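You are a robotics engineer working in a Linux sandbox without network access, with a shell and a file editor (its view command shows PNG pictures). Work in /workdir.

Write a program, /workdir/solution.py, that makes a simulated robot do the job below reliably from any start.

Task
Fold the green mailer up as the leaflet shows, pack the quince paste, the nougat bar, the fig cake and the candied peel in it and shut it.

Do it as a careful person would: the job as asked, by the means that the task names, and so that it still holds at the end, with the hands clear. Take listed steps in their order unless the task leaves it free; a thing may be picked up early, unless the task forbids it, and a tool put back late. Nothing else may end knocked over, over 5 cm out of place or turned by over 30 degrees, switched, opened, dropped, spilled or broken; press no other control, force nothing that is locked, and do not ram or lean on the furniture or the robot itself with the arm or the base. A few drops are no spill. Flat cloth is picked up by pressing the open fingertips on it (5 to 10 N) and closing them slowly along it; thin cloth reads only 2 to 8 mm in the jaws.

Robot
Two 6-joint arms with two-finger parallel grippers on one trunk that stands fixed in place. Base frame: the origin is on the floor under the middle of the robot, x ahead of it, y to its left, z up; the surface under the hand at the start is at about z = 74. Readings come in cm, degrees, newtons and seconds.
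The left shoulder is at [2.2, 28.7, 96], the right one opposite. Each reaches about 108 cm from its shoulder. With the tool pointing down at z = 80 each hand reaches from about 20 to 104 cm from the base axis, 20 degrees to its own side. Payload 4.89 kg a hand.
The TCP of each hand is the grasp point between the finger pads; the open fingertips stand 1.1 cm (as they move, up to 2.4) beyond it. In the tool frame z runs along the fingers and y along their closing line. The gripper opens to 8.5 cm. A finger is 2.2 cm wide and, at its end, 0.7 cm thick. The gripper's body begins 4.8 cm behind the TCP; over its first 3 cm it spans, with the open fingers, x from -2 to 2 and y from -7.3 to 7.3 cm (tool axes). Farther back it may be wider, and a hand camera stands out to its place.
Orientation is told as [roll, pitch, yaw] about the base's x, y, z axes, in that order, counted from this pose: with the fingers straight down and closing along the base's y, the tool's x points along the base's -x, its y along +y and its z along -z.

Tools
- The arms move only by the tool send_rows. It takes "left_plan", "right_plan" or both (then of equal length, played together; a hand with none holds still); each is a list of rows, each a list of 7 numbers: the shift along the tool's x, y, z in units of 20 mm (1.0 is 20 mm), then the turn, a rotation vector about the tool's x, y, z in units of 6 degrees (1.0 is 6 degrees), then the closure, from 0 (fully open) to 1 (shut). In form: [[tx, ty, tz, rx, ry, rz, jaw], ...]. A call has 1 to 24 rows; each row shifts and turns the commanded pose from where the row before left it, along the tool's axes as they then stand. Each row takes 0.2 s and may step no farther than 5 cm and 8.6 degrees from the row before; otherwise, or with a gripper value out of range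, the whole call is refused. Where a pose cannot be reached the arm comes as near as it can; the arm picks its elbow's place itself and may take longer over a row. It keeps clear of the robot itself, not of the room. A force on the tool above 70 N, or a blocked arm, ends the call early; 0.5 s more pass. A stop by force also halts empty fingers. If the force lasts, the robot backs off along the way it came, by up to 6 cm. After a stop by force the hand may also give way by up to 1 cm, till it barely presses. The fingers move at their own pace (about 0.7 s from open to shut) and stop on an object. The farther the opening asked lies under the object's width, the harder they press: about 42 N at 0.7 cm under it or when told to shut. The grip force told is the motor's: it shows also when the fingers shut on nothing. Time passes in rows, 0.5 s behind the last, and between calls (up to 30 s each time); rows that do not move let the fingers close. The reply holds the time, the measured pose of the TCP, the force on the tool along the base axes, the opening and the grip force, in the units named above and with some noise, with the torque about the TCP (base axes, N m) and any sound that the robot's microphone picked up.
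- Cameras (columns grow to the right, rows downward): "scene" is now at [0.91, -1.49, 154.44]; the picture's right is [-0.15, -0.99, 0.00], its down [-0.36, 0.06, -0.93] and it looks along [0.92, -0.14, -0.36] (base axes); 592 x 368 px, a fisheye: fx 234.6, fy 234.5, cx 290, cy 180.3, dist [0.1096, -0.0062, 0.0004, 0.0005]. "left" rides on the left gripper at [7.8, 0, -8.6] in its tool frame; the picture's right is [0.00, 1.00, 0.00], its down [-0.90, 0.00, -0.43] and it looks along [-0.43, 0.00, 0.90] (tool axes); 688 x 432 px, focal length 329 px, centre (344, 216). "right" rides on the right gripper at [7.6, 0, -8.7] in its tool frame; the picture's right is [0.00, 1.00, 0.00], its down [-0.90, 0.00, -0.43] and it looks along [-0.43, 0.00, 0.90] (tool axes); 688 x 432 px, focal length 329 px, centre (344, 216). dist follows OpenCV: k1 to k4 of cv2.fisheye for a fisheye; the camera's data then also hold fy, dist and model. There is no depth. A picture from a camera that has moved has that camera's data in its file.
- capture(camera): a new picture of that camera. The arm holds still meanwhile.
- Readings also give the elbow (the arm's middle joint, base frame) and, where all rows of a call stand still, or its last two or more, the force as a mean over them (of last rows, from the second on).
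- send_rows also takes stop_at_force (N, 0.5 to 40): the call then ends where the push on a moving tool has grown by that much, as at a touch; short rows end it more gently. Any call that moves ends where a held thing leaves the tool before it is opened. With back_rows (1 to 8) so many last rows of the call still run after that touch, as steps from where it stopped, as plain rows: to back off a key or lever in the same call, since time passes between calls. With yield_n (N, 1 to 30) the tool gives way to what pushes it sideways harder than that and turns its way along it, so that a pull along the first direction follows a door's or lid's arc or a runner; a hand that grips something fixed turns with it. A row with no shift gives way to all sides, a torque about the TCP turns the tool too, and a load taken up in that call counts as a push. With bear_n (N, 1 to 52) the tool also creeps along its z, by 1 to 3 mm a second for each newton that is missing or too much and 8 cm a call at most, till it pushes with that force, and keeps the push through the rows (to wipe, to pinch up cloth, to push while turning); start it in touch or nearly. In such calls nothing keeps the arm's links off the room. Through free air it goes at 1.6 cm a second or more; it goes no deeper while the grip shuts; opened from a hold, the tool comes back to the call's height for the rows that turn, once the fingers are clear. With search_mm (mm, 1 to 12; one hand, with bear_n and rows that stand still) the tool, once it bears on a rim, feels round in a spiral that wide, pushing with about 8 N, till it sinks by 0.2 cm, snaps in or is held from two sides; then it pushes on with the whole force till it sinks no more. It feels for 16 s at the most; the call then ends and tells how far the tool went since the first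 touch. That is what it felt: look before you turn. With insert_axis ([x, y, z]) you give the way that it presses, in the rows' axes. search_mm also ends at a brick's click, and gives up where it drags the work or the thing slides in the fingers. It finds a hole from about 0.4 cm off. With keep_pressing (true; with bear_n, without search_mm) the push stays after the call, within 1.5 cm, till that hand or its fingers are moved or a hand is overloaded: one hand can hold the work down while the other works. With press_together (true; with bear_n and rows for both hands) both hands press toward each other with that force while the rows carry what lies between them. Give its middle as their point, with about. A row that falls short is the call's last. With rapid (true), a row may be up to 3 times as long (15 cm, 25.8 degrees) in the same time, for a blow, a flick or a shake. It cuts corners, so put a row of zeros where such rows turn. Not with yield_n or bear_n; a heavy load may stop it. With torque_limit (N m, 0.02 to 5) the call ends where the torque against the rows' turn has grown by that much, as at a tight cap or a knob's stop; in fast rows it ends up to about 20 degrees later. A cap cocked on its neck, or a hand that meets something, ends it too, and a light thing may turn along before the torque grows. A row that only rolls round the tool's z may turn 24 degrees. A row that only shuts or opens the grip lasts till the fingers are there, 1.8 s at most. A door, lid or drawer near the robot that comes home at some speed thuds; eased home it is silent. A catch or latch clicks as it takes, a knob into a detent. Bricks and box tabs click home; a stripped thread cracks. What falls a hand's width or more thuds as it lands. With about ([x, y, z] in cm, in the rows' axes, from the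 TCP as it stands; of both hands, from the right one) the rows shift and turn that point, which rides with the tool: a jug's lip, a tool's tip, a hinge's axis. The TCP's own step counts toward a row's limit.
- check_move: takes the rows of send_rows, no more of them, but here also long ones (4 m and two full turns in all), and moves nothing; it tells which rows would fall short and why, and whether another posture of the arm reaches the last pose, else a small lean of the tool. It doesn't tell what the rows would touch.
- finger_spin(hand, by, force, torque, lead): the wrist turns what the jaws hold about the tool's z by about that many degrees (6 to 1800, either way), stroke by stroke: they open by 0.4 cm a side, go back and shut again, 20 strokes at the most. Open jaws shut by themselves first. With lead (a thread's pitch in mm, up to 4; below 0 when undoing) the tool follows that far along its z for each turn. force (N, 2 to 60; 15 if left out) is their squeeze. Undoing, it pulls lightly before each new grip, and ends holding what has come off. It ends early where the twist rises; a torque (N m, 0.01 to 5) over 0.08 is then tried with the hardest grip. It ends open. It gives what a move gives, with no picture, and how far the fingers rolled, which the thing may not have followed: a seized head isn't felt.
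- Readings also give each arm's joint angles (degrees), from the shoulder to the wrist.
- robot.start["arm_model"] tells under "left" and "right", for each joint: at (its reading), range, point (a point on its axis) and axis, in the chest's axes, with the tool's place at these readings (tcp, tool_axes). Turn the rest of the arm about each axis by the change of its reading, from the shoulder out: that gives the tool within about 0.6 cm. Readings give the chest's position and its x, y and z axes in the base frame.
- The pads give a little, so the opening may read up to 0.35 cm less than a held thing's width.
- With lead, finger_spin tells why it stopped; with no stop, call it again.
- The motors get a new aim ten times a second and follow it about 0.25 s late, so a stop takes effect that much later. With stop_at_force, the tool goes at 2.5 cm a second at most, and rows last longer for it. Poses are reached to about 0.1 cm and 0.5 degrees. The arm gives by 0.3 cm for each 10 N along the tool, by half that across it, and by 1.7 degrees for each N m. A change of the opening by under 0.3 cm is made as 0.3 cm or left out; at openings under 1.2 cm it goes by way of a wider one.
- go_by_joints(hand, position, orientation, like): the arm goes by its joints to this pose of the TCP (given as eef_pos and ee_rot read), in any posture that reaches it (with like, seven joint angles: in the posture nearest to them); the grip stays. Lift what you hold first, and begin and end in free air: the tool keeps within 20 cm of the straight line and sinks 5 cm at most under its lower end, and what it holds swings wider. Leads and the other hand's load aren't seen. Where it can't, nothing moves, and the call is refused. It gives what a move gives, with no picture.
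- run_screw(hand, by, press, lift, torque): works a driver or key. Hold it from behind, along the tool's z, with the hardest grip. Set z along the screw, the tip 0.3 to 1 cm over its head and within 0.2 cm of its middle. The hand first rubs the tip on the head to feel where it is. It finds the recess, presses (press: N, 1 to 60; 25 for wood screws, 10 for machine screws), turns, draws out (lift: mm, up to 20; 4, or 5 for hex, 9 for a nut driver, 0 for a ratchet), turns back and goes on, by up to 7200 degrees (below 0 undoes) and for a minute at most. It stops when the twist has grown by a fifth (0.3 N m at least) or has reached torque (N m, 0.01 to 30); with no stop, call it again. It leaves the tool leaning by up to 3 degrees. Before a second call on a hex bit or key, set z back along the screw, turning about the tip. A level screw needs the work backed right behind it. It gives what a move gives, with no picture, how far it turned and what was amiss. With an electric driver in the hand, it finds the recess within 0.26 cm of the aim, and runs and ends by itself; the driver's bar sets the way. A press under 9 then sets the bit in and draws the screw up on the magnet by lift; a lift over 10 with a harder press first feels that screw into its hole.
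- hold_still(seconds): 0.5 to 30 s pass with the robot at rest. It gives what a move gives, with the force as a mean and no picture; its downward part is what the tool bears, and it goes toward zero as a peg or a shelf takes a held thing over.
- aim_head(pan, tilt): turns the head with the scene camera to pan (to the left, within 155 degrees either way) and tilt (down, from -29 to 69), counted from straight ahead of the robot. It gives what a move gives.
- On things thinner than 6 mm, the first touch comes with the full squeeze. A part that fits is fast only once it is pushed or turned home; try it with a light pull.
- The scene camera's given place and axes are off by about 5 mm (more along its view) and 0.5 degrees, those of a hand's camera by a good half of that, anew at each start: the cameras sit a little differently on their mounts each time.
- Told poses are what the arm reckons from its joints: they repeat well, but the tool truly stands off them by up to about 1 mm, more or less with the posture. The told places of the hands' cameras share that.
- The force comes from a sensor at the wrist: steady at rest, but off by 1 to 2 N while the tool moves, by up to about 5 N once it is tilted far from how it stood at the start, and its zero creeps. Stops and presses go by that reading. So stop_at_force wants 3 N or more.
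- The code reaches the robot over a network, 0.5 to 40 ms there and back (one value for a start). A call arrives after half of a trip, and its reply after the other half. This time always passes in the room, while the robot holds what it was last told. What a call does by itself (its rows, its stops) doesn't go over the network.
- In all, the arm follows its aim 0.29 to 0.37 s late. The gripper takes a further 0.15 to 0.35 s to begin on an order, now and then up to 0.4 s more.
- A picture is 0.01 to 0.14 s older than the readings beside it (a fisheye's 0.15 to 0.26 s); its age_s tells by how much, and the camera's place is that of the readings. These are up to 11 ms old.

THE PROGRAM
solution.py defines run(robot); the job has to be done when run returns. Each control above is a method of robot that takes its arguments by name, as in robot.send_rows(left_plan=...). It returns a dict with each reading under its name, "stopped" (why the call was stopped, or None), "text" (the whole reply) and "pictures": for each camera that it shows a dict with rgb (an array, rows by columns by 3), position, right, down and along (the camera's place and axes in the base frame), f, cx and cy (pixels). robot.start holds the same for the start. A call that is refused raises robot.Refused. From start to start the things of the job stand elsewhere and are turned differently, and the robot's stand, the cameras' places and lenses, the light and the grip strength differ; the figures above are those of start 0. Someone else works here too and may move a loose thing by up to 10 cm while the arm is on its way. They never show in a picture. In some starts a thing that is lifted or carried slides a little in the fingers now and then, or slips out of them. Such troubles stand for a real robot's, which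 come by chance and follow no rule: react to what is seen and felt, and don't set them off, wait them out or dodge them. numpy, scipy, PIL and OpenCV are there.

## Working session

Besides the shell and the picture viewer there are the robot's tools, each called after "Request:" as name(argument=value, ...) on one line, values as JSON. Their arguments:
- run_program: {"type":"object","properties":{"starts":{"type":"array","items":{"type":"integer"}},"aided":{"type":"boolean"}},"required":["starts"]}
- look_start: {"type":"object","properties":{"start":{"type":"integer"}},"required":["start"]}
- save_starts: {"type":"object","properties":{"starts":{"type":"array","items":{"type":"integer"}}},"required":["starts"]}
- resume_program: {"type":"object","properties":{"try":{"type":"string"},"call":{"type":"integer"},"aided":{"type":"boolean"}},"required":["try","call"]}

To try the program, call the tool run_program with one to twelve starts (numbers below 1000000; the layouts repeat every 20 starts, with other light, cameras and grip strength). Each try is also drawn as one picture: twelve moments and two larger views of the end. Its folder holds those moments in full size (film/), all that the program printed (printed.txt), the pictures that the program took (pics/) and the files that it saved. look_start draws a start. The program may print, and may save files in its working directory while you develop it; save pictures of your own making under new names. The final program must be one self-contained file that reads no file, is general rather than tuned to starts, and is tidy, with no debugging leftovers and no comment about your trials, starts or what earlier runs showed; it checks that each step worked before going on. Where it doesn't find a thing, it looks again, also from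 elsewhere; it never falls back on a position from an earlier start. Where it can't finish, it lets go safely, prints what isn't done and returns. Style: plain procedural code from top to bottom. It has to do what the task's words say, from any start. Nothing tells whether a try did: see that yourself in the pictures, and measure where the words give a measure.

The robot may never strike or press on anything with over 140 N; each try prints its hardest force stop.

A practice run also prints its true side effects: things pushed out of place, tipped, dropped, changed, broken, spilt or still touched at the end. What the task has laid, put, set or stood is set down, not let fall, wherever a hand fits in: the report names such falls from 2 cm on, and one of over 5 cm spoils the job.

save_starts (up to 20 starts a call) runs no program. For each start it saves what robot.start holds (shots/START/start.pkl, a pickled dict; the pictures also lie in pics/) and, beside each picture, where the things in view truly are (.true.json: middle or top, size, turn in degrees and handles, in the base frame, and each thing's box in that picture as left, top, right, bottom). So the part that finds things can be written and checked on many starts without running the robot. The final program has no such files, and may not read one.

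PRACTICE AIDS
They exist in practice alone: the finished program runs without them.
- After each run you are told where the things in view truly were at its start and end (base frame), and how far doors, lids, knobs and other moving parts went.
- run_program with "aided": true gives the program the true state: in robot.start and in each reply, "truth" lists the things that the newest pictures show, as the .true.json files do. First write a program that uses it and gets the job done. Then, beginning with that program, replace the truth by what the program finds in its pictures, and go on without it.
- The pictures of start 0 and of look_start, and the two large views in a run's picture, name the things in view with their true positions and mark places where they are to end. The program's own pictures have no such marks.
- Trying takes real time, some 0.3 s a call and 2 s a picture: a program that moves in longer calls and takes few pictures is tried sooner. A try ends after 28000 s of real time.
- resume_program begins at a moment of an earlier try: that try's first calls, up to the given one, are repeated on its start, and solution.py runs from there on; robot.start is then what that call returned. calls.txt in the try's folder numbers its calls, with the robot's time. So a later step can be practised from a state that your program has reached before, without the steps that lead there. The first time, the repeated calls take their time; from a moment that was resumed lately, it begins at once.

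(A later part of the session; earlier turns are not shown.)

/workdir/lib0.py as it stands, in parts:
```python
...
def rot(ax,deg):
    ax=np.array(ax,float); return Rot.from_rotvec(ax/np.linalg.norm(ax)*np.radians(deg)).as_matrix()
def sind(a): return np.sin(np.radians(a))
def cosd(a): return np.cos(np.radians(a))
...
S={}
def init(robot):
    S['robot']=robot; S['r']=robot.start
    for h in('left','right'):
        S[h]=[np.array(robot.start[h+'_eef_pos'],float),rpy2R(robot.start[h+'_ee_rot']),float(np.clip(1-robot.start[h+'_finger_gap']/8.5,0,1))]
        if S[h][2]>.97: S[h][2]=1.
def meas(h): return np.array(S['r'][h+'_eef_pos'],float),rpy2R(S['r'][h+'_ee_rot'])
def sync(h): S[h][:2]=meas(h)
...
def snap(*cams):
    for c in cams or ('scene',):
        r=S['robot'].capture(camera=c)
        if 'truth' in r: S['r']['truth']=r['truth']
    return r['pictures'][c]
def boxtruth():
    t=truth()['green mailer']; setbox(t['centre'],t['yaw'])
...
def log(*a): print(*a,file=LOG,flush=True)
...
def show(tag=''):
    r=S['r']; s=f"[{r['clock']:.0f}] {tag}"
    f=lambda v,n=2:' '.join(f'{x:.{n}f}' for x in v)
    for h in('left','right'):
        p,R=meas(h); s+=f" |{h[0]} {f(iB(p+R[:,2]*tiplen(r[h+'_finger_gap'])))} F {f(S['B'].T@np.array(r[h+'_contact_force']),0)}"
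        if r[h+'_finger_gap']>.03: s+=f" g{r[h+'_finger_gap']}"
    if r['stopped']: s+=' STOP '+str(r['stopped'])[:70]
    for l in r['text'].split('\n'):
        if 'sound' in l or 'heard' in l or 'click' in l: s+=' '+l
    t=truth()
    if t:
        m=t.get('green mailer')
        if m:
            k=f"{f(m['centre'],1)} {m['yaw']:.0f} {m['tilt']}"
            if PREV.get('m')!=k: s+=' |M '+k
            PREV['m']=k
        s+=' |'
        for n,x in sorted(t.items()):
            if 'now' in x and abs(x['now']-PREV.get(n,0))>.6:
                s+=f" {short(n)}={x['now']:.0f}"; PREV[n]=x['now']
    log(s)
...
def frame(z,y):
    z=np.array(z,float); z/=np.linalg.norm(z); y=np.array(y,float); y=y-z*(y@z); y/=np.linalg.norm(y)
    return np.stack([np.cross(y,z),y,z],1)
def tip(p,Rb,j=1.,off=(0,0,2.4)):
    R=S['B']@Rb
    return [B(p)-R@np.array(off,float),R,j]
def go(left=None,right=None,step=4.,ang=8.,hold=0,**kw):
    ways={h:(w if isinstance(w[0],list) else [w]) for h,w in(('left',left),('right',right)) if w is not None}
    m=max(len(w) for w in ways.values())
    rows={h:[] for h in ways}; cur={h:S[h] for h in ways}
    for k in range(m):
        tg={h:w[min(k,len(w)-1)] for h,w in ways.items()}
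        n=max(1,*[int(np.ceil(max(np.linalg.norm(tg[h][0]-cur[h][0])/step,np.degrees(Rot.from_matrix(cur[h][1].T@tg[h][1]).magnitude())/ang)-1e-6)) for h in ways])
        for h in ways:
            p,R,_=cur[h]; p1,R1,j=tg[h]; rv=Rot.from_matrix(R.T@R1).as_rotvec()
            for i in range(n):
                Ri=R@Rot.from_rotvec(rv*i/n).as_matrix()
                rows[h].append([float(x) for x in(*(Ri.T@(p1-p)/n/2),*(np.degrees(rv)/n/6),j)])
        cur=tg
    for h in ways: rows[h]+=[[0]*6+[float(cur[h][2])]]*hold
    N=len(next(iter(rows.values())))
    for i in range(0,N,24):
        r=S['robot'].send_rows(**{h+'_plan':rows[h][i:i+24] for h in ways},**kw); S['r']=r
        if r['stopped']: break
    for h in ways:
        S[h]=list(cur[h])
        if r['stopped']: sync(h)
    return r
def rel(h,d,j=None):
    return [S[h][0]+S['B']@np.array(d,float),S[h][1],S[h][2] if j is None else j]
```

View /workdir/pics/a.png

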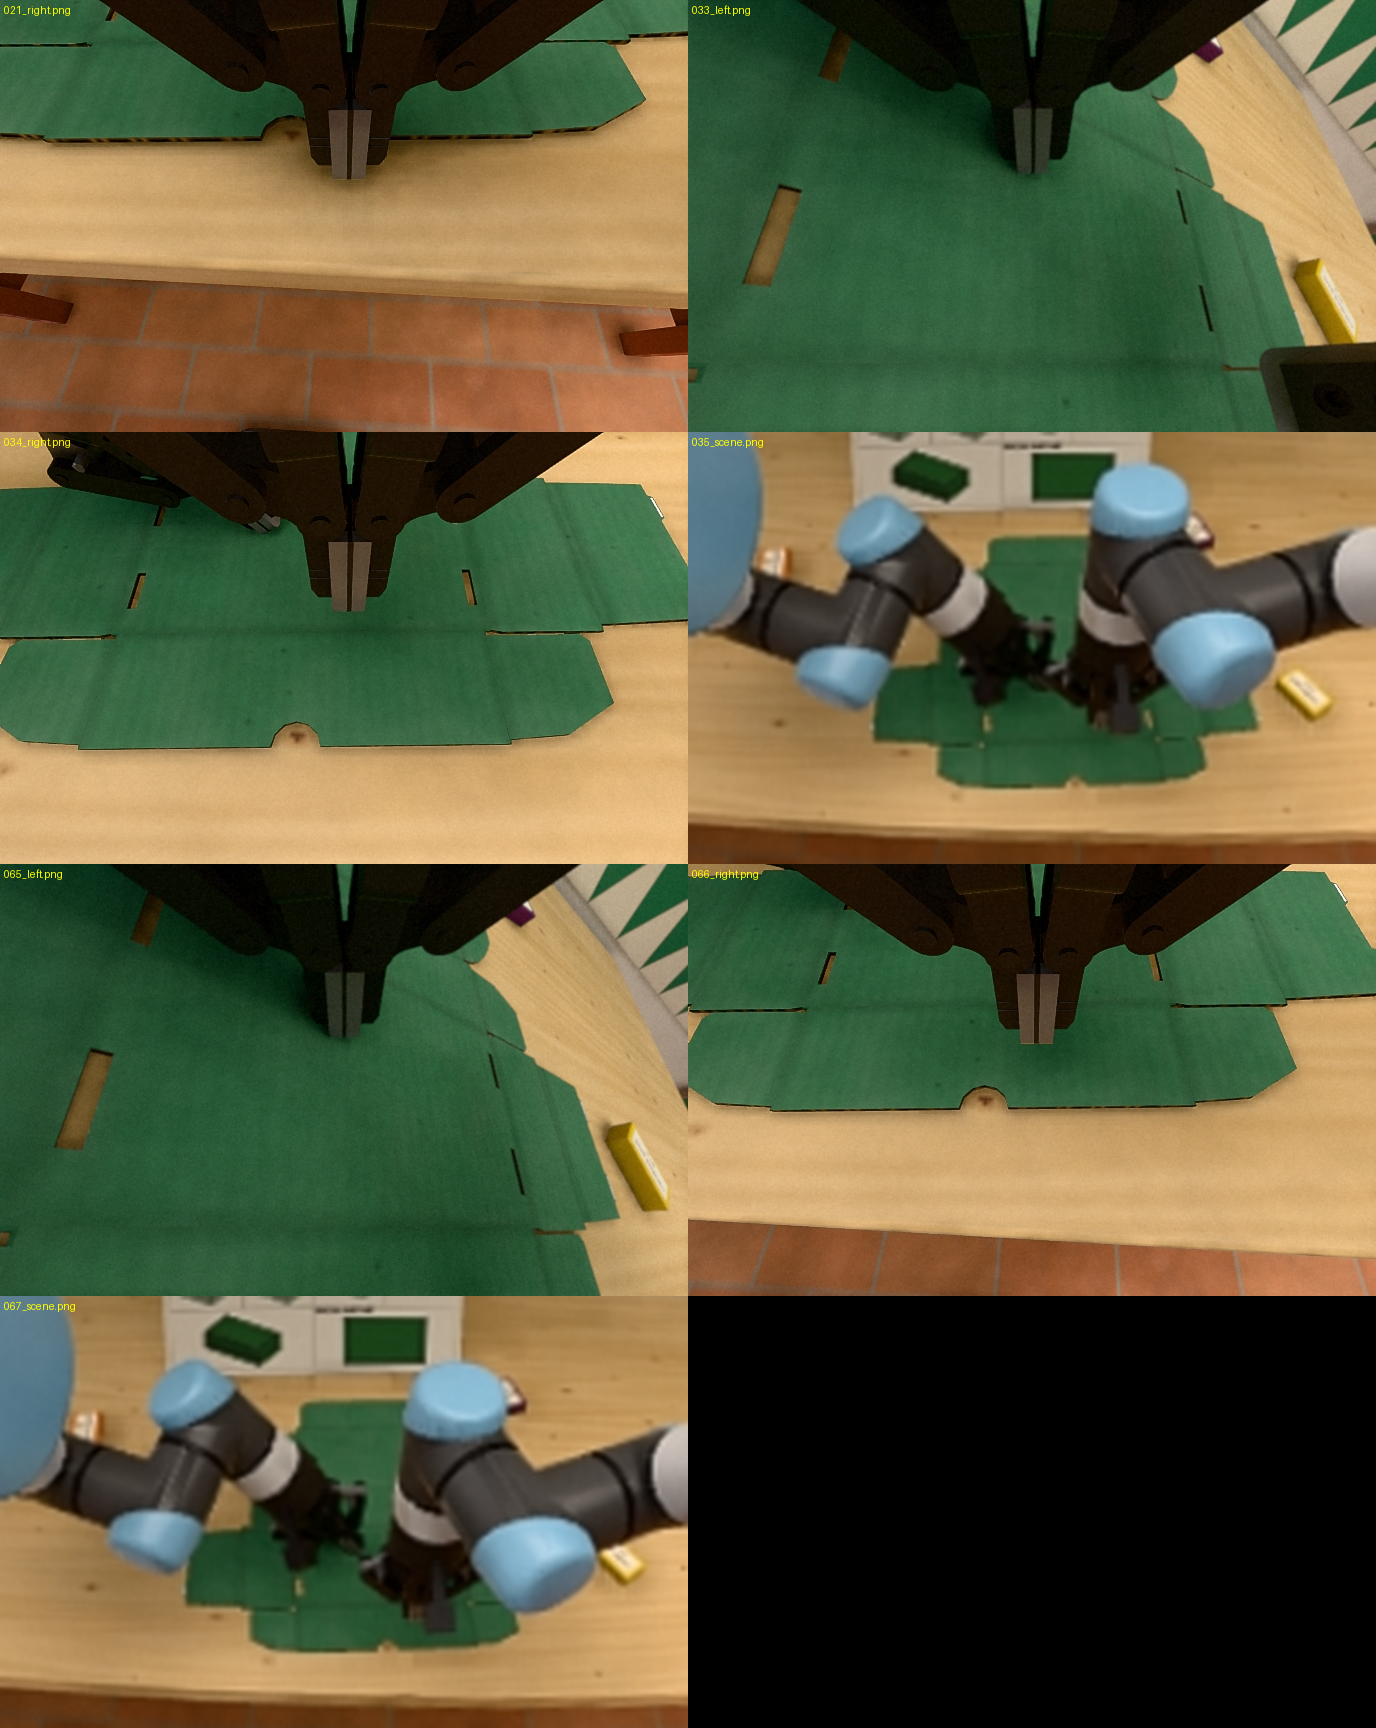

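```bash
cd /workdir; cat > solution.py <<'E'
exec(open('/workdir/lib0.py').read())
def run(robot):
    init(robot); boxtruth()
    D=frame(-W,-U)
    RL=rot(V,-35)@D
    go(left=tip([-3,2,10],RL),right=tip([3,-14,10],D),hold=3)
    DY=frame(-W,V)
    var=[('x0',D,1.,(-1.1,0,2.4),0.05),('x+6',rot(U,6)@D,1.,(-1.1,0,2.4),.25),('x-8',rot(U,-8)@D,1.,(-1.1,0,2.4),.05),
         ('y0',DY,1.,(0,.7,2.4),.05),('y+8',rot(U,8)@DY,1.,(0,.7,2.4),.22),('y-8',rot(U,-8)@DY,1.,(0,.7,2.4),.05)]
    for name,RR,j,off,z in var:
        boxtruth()
        go(left=tip([-3,2,1.],RL),right=tip([3,-12.5,1.5],RR,j,off),hold=2); sync('left'); sync('right')
        go(left=tip([-3,2,-.5],RL),right=tip([3,-12,z],RR,j,off),step=.5,hold=2); show(name)
        go(right=tip([3,-11.1,z],RR,j,off),step=.3,hold=1); show('edge')
        go(right=[tip([3,-11.1+5.72*(1-cosd(a))+.15,z+5.72*sind(a)],RR,j,off) for a in (5,10,20,30)]); show('lift')
        go(right=tip([3,-13,3],RR,j,off),step=1); show('off')
        go(right=[tip([3,-13,5],RR,j,off),tip([3,-9,5],RR,j,off),tip([3,-10,.35+z],RR,j,off)],step=2,hold=2)
        go(right=tip([3,-10,2],RR,j,off),step=2); show('flat')
E
```

```text
(no output)
```

Request:
run_program(starts=[4], aided=true)

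```text
start 4: the program ran to its end; ended at 72 s after 43 calls; force stops 0; side effects: gift box is still touched; picture: runs/007_start4/film.png
truly, at the start (base frame, cm): green mailer middle [54.4, -8.0, 74.1], turned -87.0 degrees; quince paste middle [74.0, 30.1, 74.9], turned -173.0 degrees; green mailer inside top [54.8, -8.0, 74.3], turned -87.0 degrees; nougat bar middle [69.8, 16.0, 74.8], turned 44.0 degrees; fig cake middle [83.1, -26.7, 74.9], turned 17.0 degrees; candied peel middle [55.7, -36.5, 74.8], turned 34.0 degrees; green mailer left inner wall middle [53.4, 11.1, 74.1], turned to 0.0 degrees (shut 90.0, open 0.0); green mailer left wall top middle [53.5, 7.9, 74.1], turned to 0.0 degrees (shut 90.0, open 0.0); green mailer left outer wall middle [53.7, 4.7, 74.1], turned to -0.0 degrees (shut 90.0, open 0.0); green mailer right inner wall middle [55.4, -27.2, 74.1], turned to 0.0 degrees (shut 90.0, open 0.0); green mailer right wall top middle [55.2, -24.0, 74.1], turned to 0.0 degrees (shut 90.0, open 0.0); green mailer right outer wall middle [55.1, -20.8, 74.1], turned to -0.0 degrees (shut 90.0, open 0.0); green mailer left back ear middle [62.1, 4.4, 74.1], turned to 0.0 degrees (shut 90.0, open 0.0); green mailer left front ear middle [45.3, 3.5, 74.1], turned to -0.0 degrees (shut 90.0, open 0.0); green mailer right front ear middle [46.6, -20.4, 74.1], turned to -0.0 degrees (shut 90.0, open 0.0); green mailer right back ear middle [63.4, -19.5, 74.1], turned to 0.0 degrees (shut 90.0, open 0.0)
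truly, at the end (base frame, cm): green mailer middle [55.1, -8.1, 74.1], turned -85.0 degrees; quince paste middle [74.0, 30.1, 74.9], turned -173.0 degrees; green mailer inside top [55.5, -8.1, 74.3], turned -85.0 degrees; nougat bar middle [69.8, 16.0, 74.8], turned 44.0 degrees; fig cake middle [83.1, -26.7, 74.9], turned 17.0 degrees; candied peel middle [55.7, -36.5, 74.8], turned 34.0 degrees; green mailer front wall middle [46.6, -8.9, 74.1], turned to 0.0 degrees (shut 90.0, open 0.0); green mailer back wall middle [63.7, -7.4, 74.1], turned to 0.0 degrees (shut 90.0, open 0.0); green mailer left outer wall middle [54.0, 4.6, 74.2], turned to 0.3 degrees (shut 90.0, open 0.0); green mailer left back ear middle [62.4, 4.5, 74.2], turned to 0.0 degrees (shut 90.0, open 0.0); green mailer right front ear middle [47.8, -20.8, 74.2], turned to 0.0 degrees (shut 90.0, open 0.0); green mailer left wall top middle [53.7, 7.8, 74.2], turned to -0.0 degrees (shut 90.0, open 0.0); green mailer left front ear middle [45.7, 3.1, 74.2], turned to 0.0 degrees (shut 90.0, open 0.0); green mailer right outer wall middle [56.2, -20.8, 74.2], turned to 0.0 degrees (shut 90.0, open 0.0); green mailer left inner wall middle [53.4, 11.0, 74.2], turned to -0.0 degrees (shut 90.0, open 0.0); green mailer lid middle [72.0, -6.6, 74.2], turned to -0.0 degrees (shut 90.0, open 0.0)
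truly, parts that move: green mailer left inner wall turns from 90 (shut) to 0 (open) degrees: 0 at the start, 0 to 0 on the way, -0 at the end; green mailer left wall top turns from 90 (shut) to 0 (open) degrees: 0 at the start, 0 to 0 on the way, -0 at the end; green mailer left outer wall turns from 90 (shut) to 0 (open) degrees: -0 at the start, -0 to 0.4 on the way, 0.3 at the end; green mailer right inner wall turns from 90 (shut) to 0 (open) degrees: 0 at the start, 0 to 0 on the way, 0 at the end; green mailer right wall top turns from 90 (shut) to 0 (open) degrees: 0 at the start, 0 to 0 on the way, 0 at the end; green mailer right outer wall turns from 90 (shut) to 0 (open) degrees: -0 at the start, -0 to 0.1 on the way, 0 at the end; green mailer left back ear turns from 90 (shut) to 0 (open) degrees: 0 at the start, 0 to 0 on the way, 0 at the end; green mailer left front ear turns from 90 (shut) to 0 (open) degrees: -0 at the start, -0 to -0 on the way, 0 at the end
```

```bash
cd /workdir; cat log.txt
```

```text
[6] x0 |l -3.01 1.94 0.28 F -1 -4 19 |r 3.01 -13.16 0.06 F -0 -1 -0 |M 54.4 -8.0 74.1 -87 0 |
[8] edge |l -3.03 2.04 0.26 F -2 -2 19 |r 3.05 -12.40 0.01 F 0 -5 1 |M 54.5 -8.0 74.1 -87 0 |
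[9] lift |l -3.02 2.09 0.26 F -2 -1 18 |r 3.01 -11.30 2.87 F 0 -1 -1 |M 54.6 -8.0 74.1 -86 0 | FW=1
[11] off |l -3.02 2.09 0.26 F -2 -1 18 |r 3.02 -14.06 2.97 F 0 -0 -1 |
[14] flat |l -3.02 2.09 0.26 F -2 -1 19 |r 3.03 -11.17 1.97 F -0 -1 -0 | FW=0
[17] x+6 |l -3.01 1.96 0.28 F -5 -4 18 |r 2.99 -13.20 0.12 F -0 0 0 |
[18] edge |l -3.00 1.99 0.28 F -4 -4 17 |r 3.02 -12.43 0.12 F 0 -6 3 |M 54.7 -8.1 74.1 -86 0 |
[20] lift |l -2.98 2.01 0.28 F -4 -3 18 |r 2.99 -11.35 2.97 F -1 -0 0 | FW=1
[21] off |l -2.97 2.02 0.28 F -4 -2 17 |r 3.00 -14.16 2.89 F 0 -0 -0 |
[24] flat |l -2.96 2.02 0.28 F -4 -2 18 |r 2.97 -11.13 1.88 F -0 -0 -0 |
[28] x-8 |l -2.96 2.01 0.26 F -2 -5 17 |r 3.04 -13.09 0.23 F 0 -1 -0 |
[29] edge |l -2.99 2.11 0.26 F -3 -2 16 |r 3.08 -12.27 0.19 F 0 -5 -1 |M 54.9 -8.1 74.1 -85 0 | FW=0
[31] lift |l -2.98 2.12 0.26 F -2 -2 16 |r 3.06 -11.23 3.06 F 0 -1 -0 |
[32] off |l -2.98 2.12 0.26 F -2 -2 16 |r 3.01 -14.05 3.14 F -0 -1 0 |
[36] flat |l -2.98 2.13 0.26 F -2 -2 16 |r 3.02 -11.08 2.17 F 0 -1 -0 |
[42] y0 |l -2.97 2.06 0.27 F -2 -6 18 |r 3.02 -12.63 0.07 F -1 -0 -0 |M 55.0 -8.1 74.1 -85 0 |
[43] edge |l -2.97 2.08 0.27 F -2 -4 18 |r 3.08 -11.91 0.04 F 0 -5 -0 |
[45] lift |l -2.99 2.14 0.26 F -2 -2 17 |r 3.04 -10.84 2.85 F -0 -0 -0 |M 55.1 -8.1 74.1 -85 0 |
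[46] off |l -2.99 2.14 0.26 F -2 -2 18 |r 3.02 -13.60 2.94 F -0 -1 -1 |
[49] flat |l -2.99 2.15 0.26 F -2 -3 17 |r 3.09 -10.67 1.96 F -0 -0 -0 |
[53] y+8 |l -2.97 2.04 0.29 F -1 -1 15 |r 3.06 -12.70 0.09 F -0 -0 0 |
[55] edge |l -2.97 2.04 0.29 F -1 -1 15 |r 3.02 -11.79 0.20 F -0 -2 3 |
[56] lift |l -2.97 2.04 0.29 F -1 -2 15 |r 3.01 -10.84 3.05 F -0 -0 -0 |
[58] off |l -2.97 2.04 0.29 F -2 -1 15 |r 2.99 -13.65 2.91 F -0 -0 -0 |
[61] flat |l -2.97 2.04 0.29 F -1 -1 15 |r 2.95 -10.65 1.90 F 0 -0 0 |
[64] y-8 |l -3.00 1.98 0.26 F -2 -4 18 |r 3.02 -12.76 0.21 F -0 -1 -1 |
[66] edge |l -3.00 1.98 0.26 F -2 -4 18 |r 2.97 -11.93 0.26 F 0 -3 3 |
[67] lift |l -3.00 1.98 0.26 F -3 -4 18 |r 2.99 -10.95 3.01 F -0 -1 -1 |
[68] off |l -3.00 1.99 0.26 F -3 -4 18 |r 2.96 -13.75 3.13 F 0 -0 -1 |
[72] flat |l -3.00 1.99 0.26 F -2 -4 18 |r 2.99 -10.76 2.12 F 0 -1 -1 |
```

```bash
cd /workdir; cat > solution.py <<'E'
exec(open('/workdir/lib0.py').read())
def run(robot):
    init(robot); boxtruth()
    D=frame(-W,-U)
    RL=rot(V,-35)@D
    go(left=tip([-4,4,10],RL),right=tip([8,4,10],rot(V,35)@D),hold=3)
    go(left=tip([-4,4,1],RL),right=tip([8,4,1],rot(V,35)@D),hold=1)
    go(left=tip([-4,4,0.1],RL),right=tip([8,4,0.1],rot(V,35)@D),step=.5,hold=1); show('press')
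    go(left=rel('left',[0,-10,0]),right=rel('right',[0,-10,0]),step=1.); show('dragged')
    go(left=rel('left',[0,0,2]),right=rel('right',[0,0,8])); snap(); boxtruth()
    RR=rot(U,50)@D
    go(left=tip([-3,2,1.],RL),right=tip([3,-16,8],RR),hold=2); sync('left'); sync('right')
    go(left=tip([-3,2,-.2],RL),right=tip([3,-16,-3],RR),step=2,hold=2); show('hold')
    go(right=tip([3,-10.,-2.5],RR),step=2,hold=2); show('under')
    def at(a,r=4.6):
        n=np.array([0,-sind(a),-cosd(a)]); d=np.array([0,-cosd(a),sind(a)])
        return tip(np.array([3,-5.65,.15])+d*r+n*1.2,RR)
    for a in (0,5,10,15,20,30):
        go(right=at(a),step=1,hold=3); show(f'arc {a}'); log('    ',S['r']['right_contact_force'])
    last=30
    for top in (30,45,60,75,90,105,120,135):
        go(right=[at(a) for a in range(last,top+1,15)],hold=3); show(f'to {top}'); log('    ',S['r']['right_contact_force'])
        last=max(top-75,-15)
        go(right=[at(a) for a in range(top,last-1,-15)],hold=3); show(f'back {last}'); log('    ',S['r']['right_contact_force'])
    go(right=rel('right',[0,0,0]),hold=20); show('wait')
    go(right=rel('right',[0,0,0]),hold=20); show('wait')
    snap('right','scene')
E
```

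```text
(no output)
```

Request:
run_program(starts=[4], aided=true)

```text
start 4: the program ran to its end; ended at 74 s after 35 calls; force stops 0; side effects: none; picture: runs/008_start4/film.png
truly, at the start (base frame, cm): green mailer middle [54.4, -8.0, 74.1], turned -87.0 degrees; quince paste middle [74.0, 30.1, 74.9], turned -173.0 degrees; green mailer inside top [54.8, -8.0, 74.3], turned -87.0 degrees; nougat bar middle [69.8, 16.0, 74.8], turned 44.0 degrees; fig cake middle [83.1, -26.7, 74.9], turned 17.0 degrees; candied peel middle [55.7, -36.5, 74.8], turned 34.0 degrees; green mailer left inner wall middle [53.4, 11.1, 74.1], turned to 0.0 degrees (shut 90.0, open 0.0); green mailer left wall top middle [53.5, 7.9, 74.1], turned to 0.0 degrees (shut 90.0, open 0.0); green mailer left outer wall middle [53.7, 4.7, 74.1], turned to -0.0 degrees (shut 90.0, open 0.0); green mailer right inner wall middle [55.4, -27.2, 74.1], turned to 0.0 degrees (shut 90.0, open 0.0); green mailer right wall top middle [55.2, -24.0, 74.1], turned to 0.0 degrees (shut 90.0, open 0.0); green mailer right outer wall middle [55.1, -20.8, 74.1], turned to -0.0 degrees (shut 90.0, open 0.0); green mailer left back ear middle [62.1, 4.4, 74.1], turned to 0.0 degrees (shut 90.0, open 0.0); green mailer left front ear middle [45.3, 3.5, 74.1], turned to -0.0 degrees (shut 90.0, open 0.0); green mailer right front ear middle [46.6, -20.4, 74.1], turned to -0.0 degrees (shut 90.0, open 0.0); green mailer right back ear middle [63.4, -19.5, 74.1], turned to 0.0 degrees (shut 90.0, open 0.0)
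truly, at the end (base frame, cm): green mailer middle [46.1, -7.7, 74.2], turned -90.0 degrees; quince paste middle [74.0, 30.1, 74.9], turned -173.0 degrees; green mailer inside top [46.5, -7.7, 74.3], turned -90.0 degrees; nougat bar middle [69.8, 16.0, 74.8], turned 44.0 degrees; fig cake middle [83.1, -26.7, 74.9], turned 17.0 degrees; candied peel middle [55.7, -36.5, 74.8], turned 34.0 degrees; green mailer back wall middle [54.6, -7.7, 74.1], turned to -0.0 degrees (shut 90.0, open 0.0); green mailer left outer wall middle [46.2, 5.1, 74.2], turned to 0.7 degrees (shut 90.0, open 0.0); green mailer left back ear middle [54.6, 4.3, 74.2], turned to 0.7 degrees (shut 90.0, open 0.0); green mailer front wall middle [37.5, -7.6, 74.2], turned to 0.2 degrees (shut 90.0, open 0.0); green mailer left wall top middle [46.2, 8.3, 74.2], turned to -0.0 degrees (shut 90.0, open 0.0); green mailer left front ear middle [37.7, 4.4, 74.2], turned to 0.7 degrees (shut 90.0, open 0.0); green mailer left inner wall middle [46.2, 11.5, 74.3], turned to -0.0 degrees (shut 90.0, open 0.0); green mailer lid middle [63.0, -7.8, 74.1], turned to 0.0 degrees (shut 90.0, open 0.0); green mailer right front ear middle [37.6, -19.6, 74.2], turned to 0.0 degrees (shut 90.0, open 0.0); green mailer left lid wing middle [63.2, 3.0, 74.2], turned to 0.6 degrees (shut 90.0, open 0.0)
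truly, parts that move: green mailer left inner wall turns from 90 (shut) to 0 (open) degrees: 0 at the start, 0 to 0 on the way, -0 at the end; green mailer left wall top turns from 90 (shut) to 0 (open) degrees: 0 at the start, 0 to 0 on the way, -0 at the end; green mailer left outer wall turns from 90 (shut) to 0 (open) degrees: -0 at the start, -0 to 0.7 on the way, 0.7 at the end; green mailer right inner wall turns from 90 (shut) to 0 (open) degrees: 0 at the start, 0 to 0 on the way, 0 at the end; green mailer right wall top turns from 90 (shut) to 0 (open) degrees: 0 at the start, 0 to 0 on the way, 0 at the end; green mailer right outer wall turns from 90 (shut) to 0 (open) degrees: -0 at the start, -0 to 0.1 on the way, 0.1 at the end; green mailer left back ear turns from 90 (shut) to 0 (open) degrees: 0 at the start, 0 to 0.7 on the way, 0.7 at the end; green mailer left front ear turns from 90 (shut) to 0 (open) degrees: -0 at the start, -0 to 0.7 on the way, 0.7 at the end
```

```bash
cd /workdir; cat log.txt
```

```text
[5] press |l -4.03 3.99 0.35 F 0 -2 5 |r 8.06 4.04 0.45 F -1 -2 11 |M 54.4 -8.0 74.1 -87 0 |
[8] dragged |l -4.06 -5.86 0.35 F -3 2 6 |r 8.07 -5.74 0.40 F 3 3 8 |M 46.2 -7.7 74.1 -90 0 |
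[13] hold |l -3.04 2.03 0.61 F -0 -1 0 |r 2.98 -15.98 5.80 F -0 0 2 |M 46.1 -7.7 74.2 -90 0 | LBE=1 LFE=1 LOW=1
[15] under |l -3.03 2.03 0.60 F -0 -1 0 |r 3.00 -10.01 6.35 F -0 -0 2 |
[17] arc 0 |l -3.03 2.02 0.60 F 0 -1 0 |r 3.01 -10.23 7.79 F -0 -0 2 |
     [-0.1, 0.1, 1.6]
[18] arc 5 |l -3.03 2.03 0.60 F -0 -1 0 |r 3.01 -10.32 8.19 F 0 -0 2 |
     [-0.1, -0.3, 1.6]
[20] arc 10 |l -3.03 2.02 0.60 F -0 -1 0 |r 3.02 -10.33 8.60 F -0 -0 2 |
     [-0.2, 0.3, 1.5]
[21] arc 15 |l -3.03 2.02 0.60 F -0 -1 -0 |r 3.01 -10.32 9.00 F 0 -0 2 |
     [-0.1, -0.1, 1.7]
[23] arc 20 |l -3.03 2.03 0.60 F -0 -1 0 |r 3.02 -10.34 9.39 F -0 0 1 |
     [0.3, 0.1, 1.2]
[24] arc 30 |l -3.03 2.03 0.60 F 0 -1 0 |r 3.03 -10.23 10.24 F -0 0 2 |
     [0.3, 0.1, 1.5]
[26] to 30 |l -3.03 2.03 0.60 F -0 -1 0 |r 3.03 -10.23 10.24 F -0 1 2 |
     [0.6, 0.3, 1.6]
[28] back -15 |l -3.03 2.03 0.60 F 0 -1 0 |r 3.02 -9.78 6.63 F -0 -0 1 |
     [-0.3, 0.3, 1.3]
[30] to 45 |l -3.03 2.03 0.60 F -0 -1 0 |r 3.04 -9.74 11.39 F -1 0 2 |
     [0.1, 0.9, 1.6]
[32] back -15 |l -3.03 2.03 0.60 F -0 -1 -0 |r 2.98 -9.77 6.65 F -0 0 2 |
     [0.3, 0.5, 2.1]
[35] to 60 |l -3.03 2.02 0.60 F -0 -1 0 |r 3.07 -8.97 12.42 F -0 -0 1 |
     [-0.1, 0.5, 1.2]
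[38] back -15 |l -3.03 2.03 0.60 F -0 -1 0 |r 3.02 -9.74 6.61 F -0 -0 2 |
     [-0.3, 0.2, 1.9]
[40] to 75 |l -3.03 2.02 0.60 F 0 -1 0 |r 3.05 -8.02 13.15 F -0 0 1 |
     [0.0, 0.4, 1.3]
[43] back 0 |l -3.04 2.03 0.60 F -0 -1 0 |r 3.03 -10.22 7.75 F -0 0 2 |
     [0.3, 0.3, 1.5]
[46] to 90 |l -3.03 2.02 0.60 F 0 -1 0 |r 3.01 -6.84 13.60 F -0 -0 1 |
     [-0.1, 0.4, 1.3]
[48] back 15 |l -3.03 2.03 0.60 F -0 -1 0 |r 2.98 -10.38 9.01 F 0 -0 2 |
     [-0.3, -0.2, 2.2]
[51] to 105 |l -3.03 2.03 0.60 F -0 -1 0 |r 3.04 -5.60 13.74 F -0 -0 1 |
     [-0.3, 0.2, 1.4]
[53] back 30 |l -3.04 2.03 0.60 F -0 -1 0 |r 3.04 -10.21 10.24 F 0 0 2 |
     [0.3, -0.1, 1.5]
[56] to 120 |l -3.04 2.03 0.60 F -0 -0 0 |r 3.05 -4.38 13.59 F -0 -0 1 |
     [-0.4, 0.2, 1.4]
[58] back 45 |l -3.03 2.02 0.60 F 0 -1 0 |r 3.03 -9.75 11.40 F 0 0 1 |
     [0.2, -0.1, 1.3]
[61] to 135 |l -3.04 2.03 0.60 F 0 -1 0 |r 3.04 -3.26 13.12 F -1 -0 2 |
     [-0.3, 0.5, 1.8]
[64] back 60 |l -3.03 2.02 0.60 F -0 -0 0 |r 3.07 -9.01 12.38 F -0 -0 1 |
     [-0.2, 0.1, 1.2]
[69] wait |l -3.03 2.02 0.60 F 0 -1 1 |r 3.07 -9.00 12.38 F -0 0 2 |
[74] wait |l -3.03 2.02 0.60 F -0 -1 0 |r 3.07 -9.00 12.38 F -0 0 2 |
```

```bash
cd /workdir; python3 - <<'E'
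s=open('lib0.py').read()
s=s.replace("""        if r['stopped']: break
""","""        ex=[l for l in r['text'].split('\\n') if not l.startswith(('clock','left_','right_','chest','head pan','left joints','right joints'))]
        if ex: log('  !!',' / '.join(ex)[:300])
        if r['stopped']: break
""")
s=s.replace("""    if r['stopped']: s+=' STOP '+str(r['stopped'])[:70]
    for l in r['text'].split('\\n'):
        if 'sound' in l or 'heard' in l or 'click' in l: s+=' '+l
""","")
s=s.replace("""        if r['stopped']: sync(h)
""","""        if r['stopped']: sync(h)
        elif np.linalg.norm(meas(h)[0]-S[h][0])>1.5: log('  !! off',h,meas(h)[0]-S[h][0]); sync(h)
""")
open('lib0.py','w').write(s)
s=open('solution.py').read()
s=s.replace("[0,-10,0]","[0,-11,0]").replace("; log('    ',S['r']['right_contact_force'])","")
open('solution.py','w').write(s)
s=open('lib0.py').read()
s=s.replace("_contact_force']),0)","_contact_force']),1)")
open('lib0.py','w').write(s)
E
```

```text
(no output)
```

Request:
run_program(starts=[2], aided=true)

```text
start 2: the program ran to its end; ended at 58 s after 35 calls; force stops 0; side effects: gift box is still touched; picture: runs/009_start2/film.png
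truly, at the start (base frame, cm): green mailer middle [66.0, -10.1, 74.1], turned -91.0 degrees; quince paste middle [71.8, 21.7, 74.9], turned 14.0 degrees; green mailer inside top [66.4, -10.1, 74.3], turned -91.0 degrees; nougat bar middle [87.4, 9.5, 74.8], turned -157.0 degrees; fig cake middle [55.8, -45.0, 74.9], turned -163.0 degrees; candied peel middle [66.6, -39.1, 74.8], turned -16.0 degrees; green mailer left inner wall middle [66.3, 9.1, 74.1], turned to 0.0 degrees (shut 90.0, open 0.0); green mailer left wall top middle [66.3, 5.9, 74.1], turned to 0.0 degrees (shut 90.0, open 0.0); green mailer left outer wall middle [66.2, 2.7, 74.1], turned to -0.0 degrees (shut 90.0, open 0.0); green mailer left front ear middle [57.8, 2.0, 74.1], turned to -0.0 degrees (shut 90.0, open 0.0); green mailer left back ear middle [74.6, 1.8, 74.1], turned to 0.0 degrees (shut 90.0, open 0.0); green mailer front wall middle [57.5, -9.9, 74.1], turned to 0.0 degrees (shut 90.0, open 0.0); green mailer left lid wing middle [83.2, 0.5, 74.1], turned to 0.0 degrees (shut 90.0, open 0.0); green mailer back wall middle [74.6, -10.2, 74.1], turned to -0.0 degrees (shut 90.0, open 0.0); green mailer right inner wall middle [65.8, -29.2, 74.1], turned to 0.0 degrees (shut 90.0, open 0.0); green mailer right wall top middle [65.8, -26.0, 74.1], turned to 0.0 degrees (shut 90.0, open 0.0)
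truly, at the end (base frame, cm): green mailer middle [56.6, -9.2, 74.1], turned -94.0 degrees; quince paste middle [71.8, 21.7, 74.9], turned 14.0 degrees; green mailer inside top [57.0, -9.3, 74.3], turned -94.0 degrees; nougat bar middle [87.4, 9.5, 74.8], turned -157.0 degrees; candied peel middle [66.6, -39.1, 74.8], turned -16.0 degrees; green mailer front wall middle [48.1, -8.7, 74.2], turned to 0.1 degrees (shut 90.0, open 0.0); green mailer back wall middle [65.2, -9.8, 74.2], turned to 0.0 degrees (shut 90.0, open 0.0); green mailer left outer wall middle [57.5, 3.5, 74.2], turned to 0.0 degrees (shut 90.0, open 0.0); green mailer left back ear middle [65.8, 2.1, 74.2], turned to 0.0 degrees (shut 90.0, open 0.0); green mailer right front ear middle [47.4, -20.6, 74.2], turned to 0.4 degrees (shut 90.0, open 0.0); green mailer left wall top middle [57.7, 6.7, 74.2], turned to -0.0 degrees (shut 90.0, open 0.0); green mailer left front ear middle [49.0, 3.3, 74.2], turned to 0.9 degrees (shut 90.0, open 0.0); green mailer left inner wall middle [57.9, 9.9, 74.2], turned to -0.0 degrees (shut 90.0, open 0.0); green mailer right outer wall middle [55.7, -22.0, 74.2], turned to 0.6 degrees (shut 90.0, open 0.0); green mailer lid middle [73.5, -10.4, 74.2], turned to -0.0 degrees (shut 90.0, open 0.0); green mailer left lid wing middle [74.4, 0.4, 74.2], turned to 0.0 degrees (shut 90.0, open 0.0)
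truly, parts that move: green mailer left inner wall turns from 90 (shut) to 0 (open) degrees: 0 at the start, 0 to 0 on the way, -0 at the end; green mailer left wall top turns from 90 (shut) to 0 (open) degrees: 0 at the start, 0 to 0 on the way, -0 at the end; green mailer left outer wall turns from 90 (shut) to 0 (open) degrees: -0 at the start, -0 to -0 on the way, 0 at the end; green mailer left front ear turns from 90 (shut) to 0 (open) degrees: -0 at the start, -0 to 0.9 on the way, 0.9 at the end; green mailer left back ear turns from 90 (shut) to 0 (open) degrees: 0 at the start, 0 to 0 on the way, 0 at the end; green mailer front wall turns from 90 (shut) to 0 (open) degrees: 0 at the start, -10.9 to 0.3 on the way, 0.1 at the end; green mailer left lid wing turns from 90 (shut) to 0 (open) degrees: 0 at the start, 0 to 0 on the way, 0 at the end; green mailer back wall turns from 90 (shut) to 0 (open) degrees: -0 at the start, -0 to 1.8 on the way, 0 at the end
```

```bash
cd /workdir; cat log.txt
```

```text
[6] press |l -3.98 4.08 0.39 F -1.2 -2.4 6.4 |r 8.04 3.98 0.48 F -0.3 -2.0 9.5 |M 66.0 -10.0 74.1 -91 0 |
[9] dragged |l -4.09 -6.76 0.37 F -2.9 0.8 5.9 |r 8.11 -6.82 0.41 F 1.4 4.1 6.8 |M 56.7 -9.2 74.1 -93 0 |
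  !! right hand out of reach, approached as far as the arm can: row 4 (row 4: the arm would meet the robot's body; short by 0.5 cm and 0.0 degrees)
  !! off right [0.03 0.03 4.16]
[14] hold |l -2.96 2.09 0.40 F -1.4 -2.7 4.9 |r 2.97 -15.98 1.16 F 2.0 -0.5 0.4 |M 56.6 -9.2 74.1 -94 0 |
  !! right hand out of reach, approached as far as the arm can: row 1 (row 1: the arm would meet the robot's body; short by 1.7 cm and 0.0 degrees)
  !! off right [-5.96  0.44  3.65]
[15] under |l -2.96 2.08 0.40 F -1.4 -2.9 5.1 |r 2.98 -15.99 1.15 F 2.2 -0.0 0.4 |
  !! right hand out of reach, approached as far as the arm can: row 1 (row 1: the arm would meet the robot's body; short by 0.9 cm and 0.0 degrees)
  !! off right [-5.71  0.42  2.21]
[16] arc 0 |l -2.96 2.08 0.40 F -1.5 -2.7 5.2 |r 2.98 -15.99 1.16 F 2.3 -0.3 0.3 |
  !! right hand out of reach, approached as far as the arm can: row 1 (row 1: the arm would meet the robot's body; short by 1.0 cm and 0.0 degrees)
  !! off right [-5.62  0.41  1.8 ]
[17] arc 5 |l -2.96 2.08 0.40 F -1.3 -2.7 5.0 |r 2.98 -15.99 1.16 F 2.0 -0.1 0.5 |
  !! right hand out of reach, approached as far as the arm can: row 1 (row 1: the arm would meet the robot's body; short by 0.8 cm and 0.0 degrees)
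  !! off right [-5.49  0.41  1.29]
[18] arc 10 |l -2.96 2.08 0.40 F -1.4 -2.7 5.1 |r 2.97 -15.91 1.06 F 2.1 -0.2 0.7 |
  !! right hand out of reach, approached as far as the arm can: row 1 (row 1: the arm would meet the robot's body; short by 0.9 cm and 0.0 degrees)
  !! off right [-5.48  0.41  0.88]
[18] arc 15 |l -2.96 2.08 0.40 F -1.3 -2.8 5.1 |r 2.97 -15.91 1.06 F 1.9 -0.4 0.3 |
  !! right hand out of reach, approached as far as the arm can: row 1 (row 1: the arm would meet the robot's body; short by 0.9 cm and 0.0 degrees)
  !! off right [-5.49  0.41  0.46]
[19] arc 20 |l -2.96 2.08 0.40 F -1.5 -2.6 5.0 |r 2.97 -15.90 1.06 F 2.0 -0.1 0.6 |
  !! right hand out of reach, approached as far as the arm can: row 1 (row 1: the arm would meet the robot's body; short by 0.9 cm and 0.0 degrees)
  !! off right [-5.65  0.42 -0.35]
[20] arc 30 |l -2.96 2.09 0.40 F -1.6 -2.8 5.0 |r 2.97 -15.91 1.06 F 2.1 -0.2 0.5 |
  !! right hand out of reach, approached as far as the arm can: row 1 (row 1: the arm would meet the robot's body; short by 2.8 cm and 0.0 degrees)
  !! off right [-5.65  0.42 -0.35]
[21] to 30 |l -2.96 2.09 0.40 F -1.4 -2.7 5.1 |r 2.97 -15.91 1.06 F 2.0 -0.2 0.7 |
  !! right hand out of reach, approached as far as the arm can: row 1 (row 1: the arm would meet the robot's body; short by 2.8 cm and 0.0 degrees)
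  !! off right [-6.1   0.45  3.26]
[22] back -15 |l -2.96 2.09 0.40 F -1.4 -2.8 5.0 |r 2.97 -15.91 1.06 F 1.9 -0.2 0.6 |
  !! right hand out of reach, approached as far as the arm can: row 1 (row 1: the arm would meet the robot's body; short by 3.5 cm and 0.0 degrees)
  !! off right [-6.13  0.45 -1.5 ]
[23] to 45 |l -2.96 2.09 0.40 F -1.4 -2.6 5.2 |r 2.97 -15.91 1.06 F 2.0 0.1 0.7 |
  !! right hand out of reach, approached as far as the arm can: row 4 (row 4: the arm would meet the robot's body; short by 0.5 cm and 0.0 degrees)
  !! off right [-0.46 -0.01  3.21]
[24] back -15 |l -2.97 2.08 0.48 F -1.7 -3.0 6.3 |r 3.04 -10.23 1.03 F 1.7 2.7 8.5 |M 56.6 -9.2 74.2 -94 1 | FW=-3
  !! right hand out of reach, approached as far as the arm can: row 1 (row 1: the arm would meet the robot's body; short by 3.1 cm and 0.0 degrees)
  !! off right [-1.28  0.09 -2.62]
[25] to 60 |l -2.97 2.08 0.51 F -1.4 -2.8 6.9 |r 3.00 -10.26 0.94 F 2.2 2.9 10.8 |M 56.6 -9.2 74.3 -94 1 | BW=1 FW=-5
  !! right hand out of reach, approached as far as the arm can: row 4 (row 4: the arm would meet the robot's body; short by 0.6 cm and 0.0 degrees)
  !! off right [-0.48  0.02  3.05]
[27] back -15 |l -2.96 2.04 0.51 F -1.7 -3.3 7.9 |r 3.01 -10.26 0.87 F 2.6 2.8 12.7 | FW=-6
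  !! right hand out of reach, approached as far as the arm can: row 1 (row 1: the arm would meet the robot's body; short by 3.0 cm and 0.0 degrees)
  !! off right [-2.26  0.16 -3.51]
[28] to 75 |l -2.96 2.03 0.54 F -2.1 -3.8 8.7 |r 3.00 -10.25 0.80 F 2.7 3.4 15.1 |M 56.6 -9.2 74.4 -94 1 | FW=-8
  !! right hand out of reach, approached as far as the arm can: row 6 (row 6: the arm would meet the robot's body; short by 0.5 cm and 0.0 degrees)
  !! off right [-0.03 -0.01  1.78]
[30] back 0 |l -2.98 2.02 0.57 F -1.8 -4.2 9.0 |r 3.02 -10.28 0.74 F 2.9 5.3 16.4 |M 56.6 -9.2 74.4 -94 2 | BW=2 FW=-10 LFE=1
  !! right hand out of reach, approached as far as the arm can: row 1 (row 1: the arm would meet the robot's body; short by 1.8 cm and 0.0 degrees)
  !! off right [-3.43  0.23 -4.03]
[31] to 90 |l -2.98 2.02 0.58 F -2.1 -3.9 8.5 |r 3.02 -10.29 0.73 F 3.2 5.0 16.3 |
  !! right hand out of reach, approached as far as the arm can: row 7 (row 7: the arm would meet the robot's body; short by 0.5 cm and 0.0 degrees)
[33] back 15 |l -2.98 2.00 0.60 F -2.0 -4.3 9.7 |r 3.00 -10.35 0.66 F 2.6 5.6 17.9 | FW=-11 ROW=1
[35] to 105 |l -2.96 2.08 0.40 F -1.3 -2.1 5.1 |r 2.99 -5.65 4.63 F 1.0 -0.6 0.0 |M 56.6 -9.2 74.1 -94 0 | BW=0 FW=0
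[38] back 30 |l -2.96 2.08 0.40 F -1.4 -2.0 4.7 |r 3.03 -10.35 1.27 F 1.7 0.0 0.3 |
[41] to 120 |l -2.96 2.08 0.40 F -1.4 -2.1 4.8 |r 2.96 -4.40 4.49 F 1.7 -0.6 -0.1 |
[43] back 45 |l -2.96 2.08 0.40 F -1.3 -2.0 4.9 |r 3.01 -9.86 2.38 F 1.4 0.4 0.2 |
[46] to 135 |l -2.96 2.08 0.40 F -1.2 -2.0 4.7 |r 2.97 -3.31 3.92 F 1.5 -0.3 -0.4 |
[48] back 60 |l -2.96 2.08 0.40 F -1.2 -1.9 4.9 |r 2.99 -9.05 3.35 F 1.9 0.3 0.4 |
[53] wait |l -2.96 2.09 0.40 F -1.3 -2.0 4.8 |r 2.99 -9.05 3.35 F 1.9 0.4 0.4 |
[58] wait |l -2.95 2.09 0.40 F -1.2 -1.9 4.5 |r 2.99 -9.05 3.35 F 1.7 0.0 0.3 |
```

```bash
cd /workdir; cat > solution.py <<'E'
exec(open('/workdir/lib0.py').read())
def run(robot):
    init(robot); boxtruth()
    D=frame(-W,-U)
    RL=rot(V,-35)@D
    go(left=tip([-4,4,10],RL),right=tip([8,4,10],rot(V,35)@D),hold=3)
    go(left=tip([-4,4,1],RL),right=tip([8,4,1],rot(V,35)@D),hold=1)
    go(left=tip([-4,4,0.1],RL),right=tip([8,4,0.1],rot(V,35)@D),step=.5,hold=1)
    go(left=rel('left',[0,-13,0]),right=rel('right',[0,-13,0]),step=1.); show('dragged')
    go(left=rel('left',[0,0,2]),right=rel('right',[0,0,8])); snap(); boxtruth()
    RR=D
    go(left=tip([-3,2,1.],RL),right=tip([3,-14,8],RR),hold=2); sync('left'); sync('right')
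    go(left=tip([-3,2,-.4],RL),right=tip([3,-14,-2],RR),step=2,hold=2); show('hold')
    go(right=tip([3,-12.2,-2],RR),step=.5,hold=3); show('edge')
    for a in (2,4,6,8,10,15,20):
        go(right=tip([3,-12.2+5.72*(1-cosd(a)),-2+5.72*sind(a)],RR),hold=3); show(f'arc {a}')
    go(right=tip([3,-15,-2],RR),hold=3); show('off')
    RR=rot(U,25)@D
    go(right=tip([3,-15,-3.5],RR),hold=3); show('off')
    go(right=tip([3,-11.5,-3.5],RR),hold=3); show('under')
    def at(a,d=2.):
        return tip(np.array([3,-5.65-5.72*cosd(a),5.72*sind(a)])+RR@np.array([1.1,0,d]),RR)
    for a in (0,2,5,10,15,20,30):
        go(right=at(a),step=1,hold=3); show(f'arc {a}')
    last=30
    for top in (30,45,60,75,90,105,120,135):
        go(right=[at(a) for a in range(last,top+1,15)],hold=3); show(f'to {top}')
        last=max(top-75,-15)
        go(right=[at(a) for a in range(top,last-1,-15)],hold=3); show(f'back {last}')
    go(right=rel('right',[0,0,0]),hold=20); show('wait')
    go(right=rel('right',[0,0,0]),hold=20); show('wait')
    snap('right','scene')
E
```

```text
(no output)
```

Request:
run_program(starts=[2], aided=true)

```text
start 2: the program ran to its end; ended at 91 s after 46 calls; force stops 1, the hardest at 70 N; side effects: gift box is still touched; picture: runs/010_start2/film.png
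truly, at the start (base frame, cm): green mailer middle [66.0, -10.1, 74.1], turned -91.0 degrees; quince paste middle [71.8, 21.7, 74.9], turned 14.0 degrees; green mailer inside top [66.4, -10.1, 74.3], turned -91.0 degrees; nougat bar middle [87.4, 9.5, 74.8], turned -157.0 degrees; fig cake middle [55.8, -45.0, 74.9], turned -163.0 degrees; candied peel middle [66.6, -39.1, 74.8], turned -16.0 degrees; green mailer left inner wall middle [66.3, 9.1, 74.1], turned to 0.0 degrees (shut 90.0, open 0.0); green mailer left wall top middle [66.3, 5.9, 74.1], turned to 0.0 degrees (shut 90.0, open 0.0); green mailer left outer wall middle [66.2, 2.7, 74.1], turned to -0.0 degrees (shut 90.0, open 0.0); green mailer left front ear middle [57.8, 2.0, 74.1], turned to -0.0 degrees (shut 90.0, open 0.0); green mailer left back ear middle [74.6, 1.8, 74.1], turned to 0.0 degrees (shut 90.0, open 0.0); green mailer front wall middle [57.5, -9.9, 74.1], turned to 0.0 degrees (shut 90.0, open 0.0); green mailer left lid wing middle [83.2, 0.5, 74.1], turned to 0.0 degrees (shut 90.0, open 0.0); green mailer back wall middle [74.6, -10.2, 74.1], turned to -0.0 degrees (shut 90.0, open 0.0); green mailer right inner wall middle [65.8, -29.2, 74.1], turned to 0.0 degrees (shut 90.0, open 0.0); green mailer right wall top middle [65.8, -26.0, 74.1], turned to 0.0 degrees (shut 90.0, open 0.0)
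truly, at the end (base frame, cm): green mailer middle [57.3, -9.8, 74.1], turned -89.0 degrees; quince paste middle [71.8, 21.7, 74.9], turned 14.0 degrees; green mailer inside top [57.7, -9.8, 74.3], turned -89.0 degrees; nougat bar middle [87.4, 9.5, 74.8], turned -157.0 degrees; candied peel middle [66.6, -39.1, 74.8], turned -16.0 degrees; green mailer front wall middle [50.8, -10.0, 76.9], turned to 71.9 degrees (shut 90.0, open 0.0); green mailer left outer wall middle [57.1, 2.9, 74.2], turned to 0.2 degrees (shut 90.0, open 0.0); green mailer left front ear middle [50.5, 2.0, 76.8], turned to -0.8 degrees (shut 90.0, open 0.0); green mailer back wall middle [65.9, -9.7, 74.2], turned to 0.0 degrees (shut 90.0, open 0.0); green mailer left back ear middle [65.5, 2.3, 74.2], turned to 1.2 degrees (shut 90.0, open 0.0); green mailer left wall top middle [57.0, 6.1, 74.2], turned to -0.1 degrees (shut 90.0, open 0.0); green mailer right front ear middle [51.0, -22.0, 76.8], turned to -0.6 degrees (shut 90.0, open 0.0); green mailer left inner wall middle [56.9, 9.3, 74.2], turned to -0.1 degrees (shut 90.0, open 0.0); green mailer right outer wall middle [57.6, -22.6, 74.2], turned to 0.1 degrees (shut 90.0, open 0.0); green mailer lid middle [74.3, -9.5, 74.2], turned to -0.0 degrees (shut 90.0, open 0.0); green mailer left lid wing middle [74.1, 1.3, 74.2], turned to 0.6 degrees (shut 90.0, open 0.0)
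truly, parts that move: green mailer left inner wall turns from 90 (shut) to 0 (open) degrees: 0 at the start, -0.1 to 0 on the way, -0.1 at the end; green mailer left wall top turns from 90 (shut) to 0 (open) degrees: 0 at the start, -0.1 to 0 on the way, -0.1 at the end; green mailer left outer wall turns from 90 (shut) to 0 (open) degrees: -0 at the start, -0 to 0.8 on the way, 0.2 at the end; green mailer left front ear turns from 90 (shut) to 0 (open) degrees: -0 at the start, -1.4 to 0.8 on the way, -0.8 at the end; green mailer left back ear turns from 90 (shut) to 0 (open) degrees: 0 at the start, 0 to 1.2 on the way, 1.2 at the end; green mailer front wall turns from 90 (shut) to 0 (open) degrees: 0 at the start, -0.1 to 135.1 on the way, 71.9 at the end; green mailer left lid wing turns from 90 (shut) to 0 (open) degrees: 0 at the start, 0 to 0.7 on the way, 0.6 at the end; green mailer back wall turns from 90 (shut) to 0 (open) degrees: -0 at the start, -0 to 0.2 on the way, 0 at the end
```

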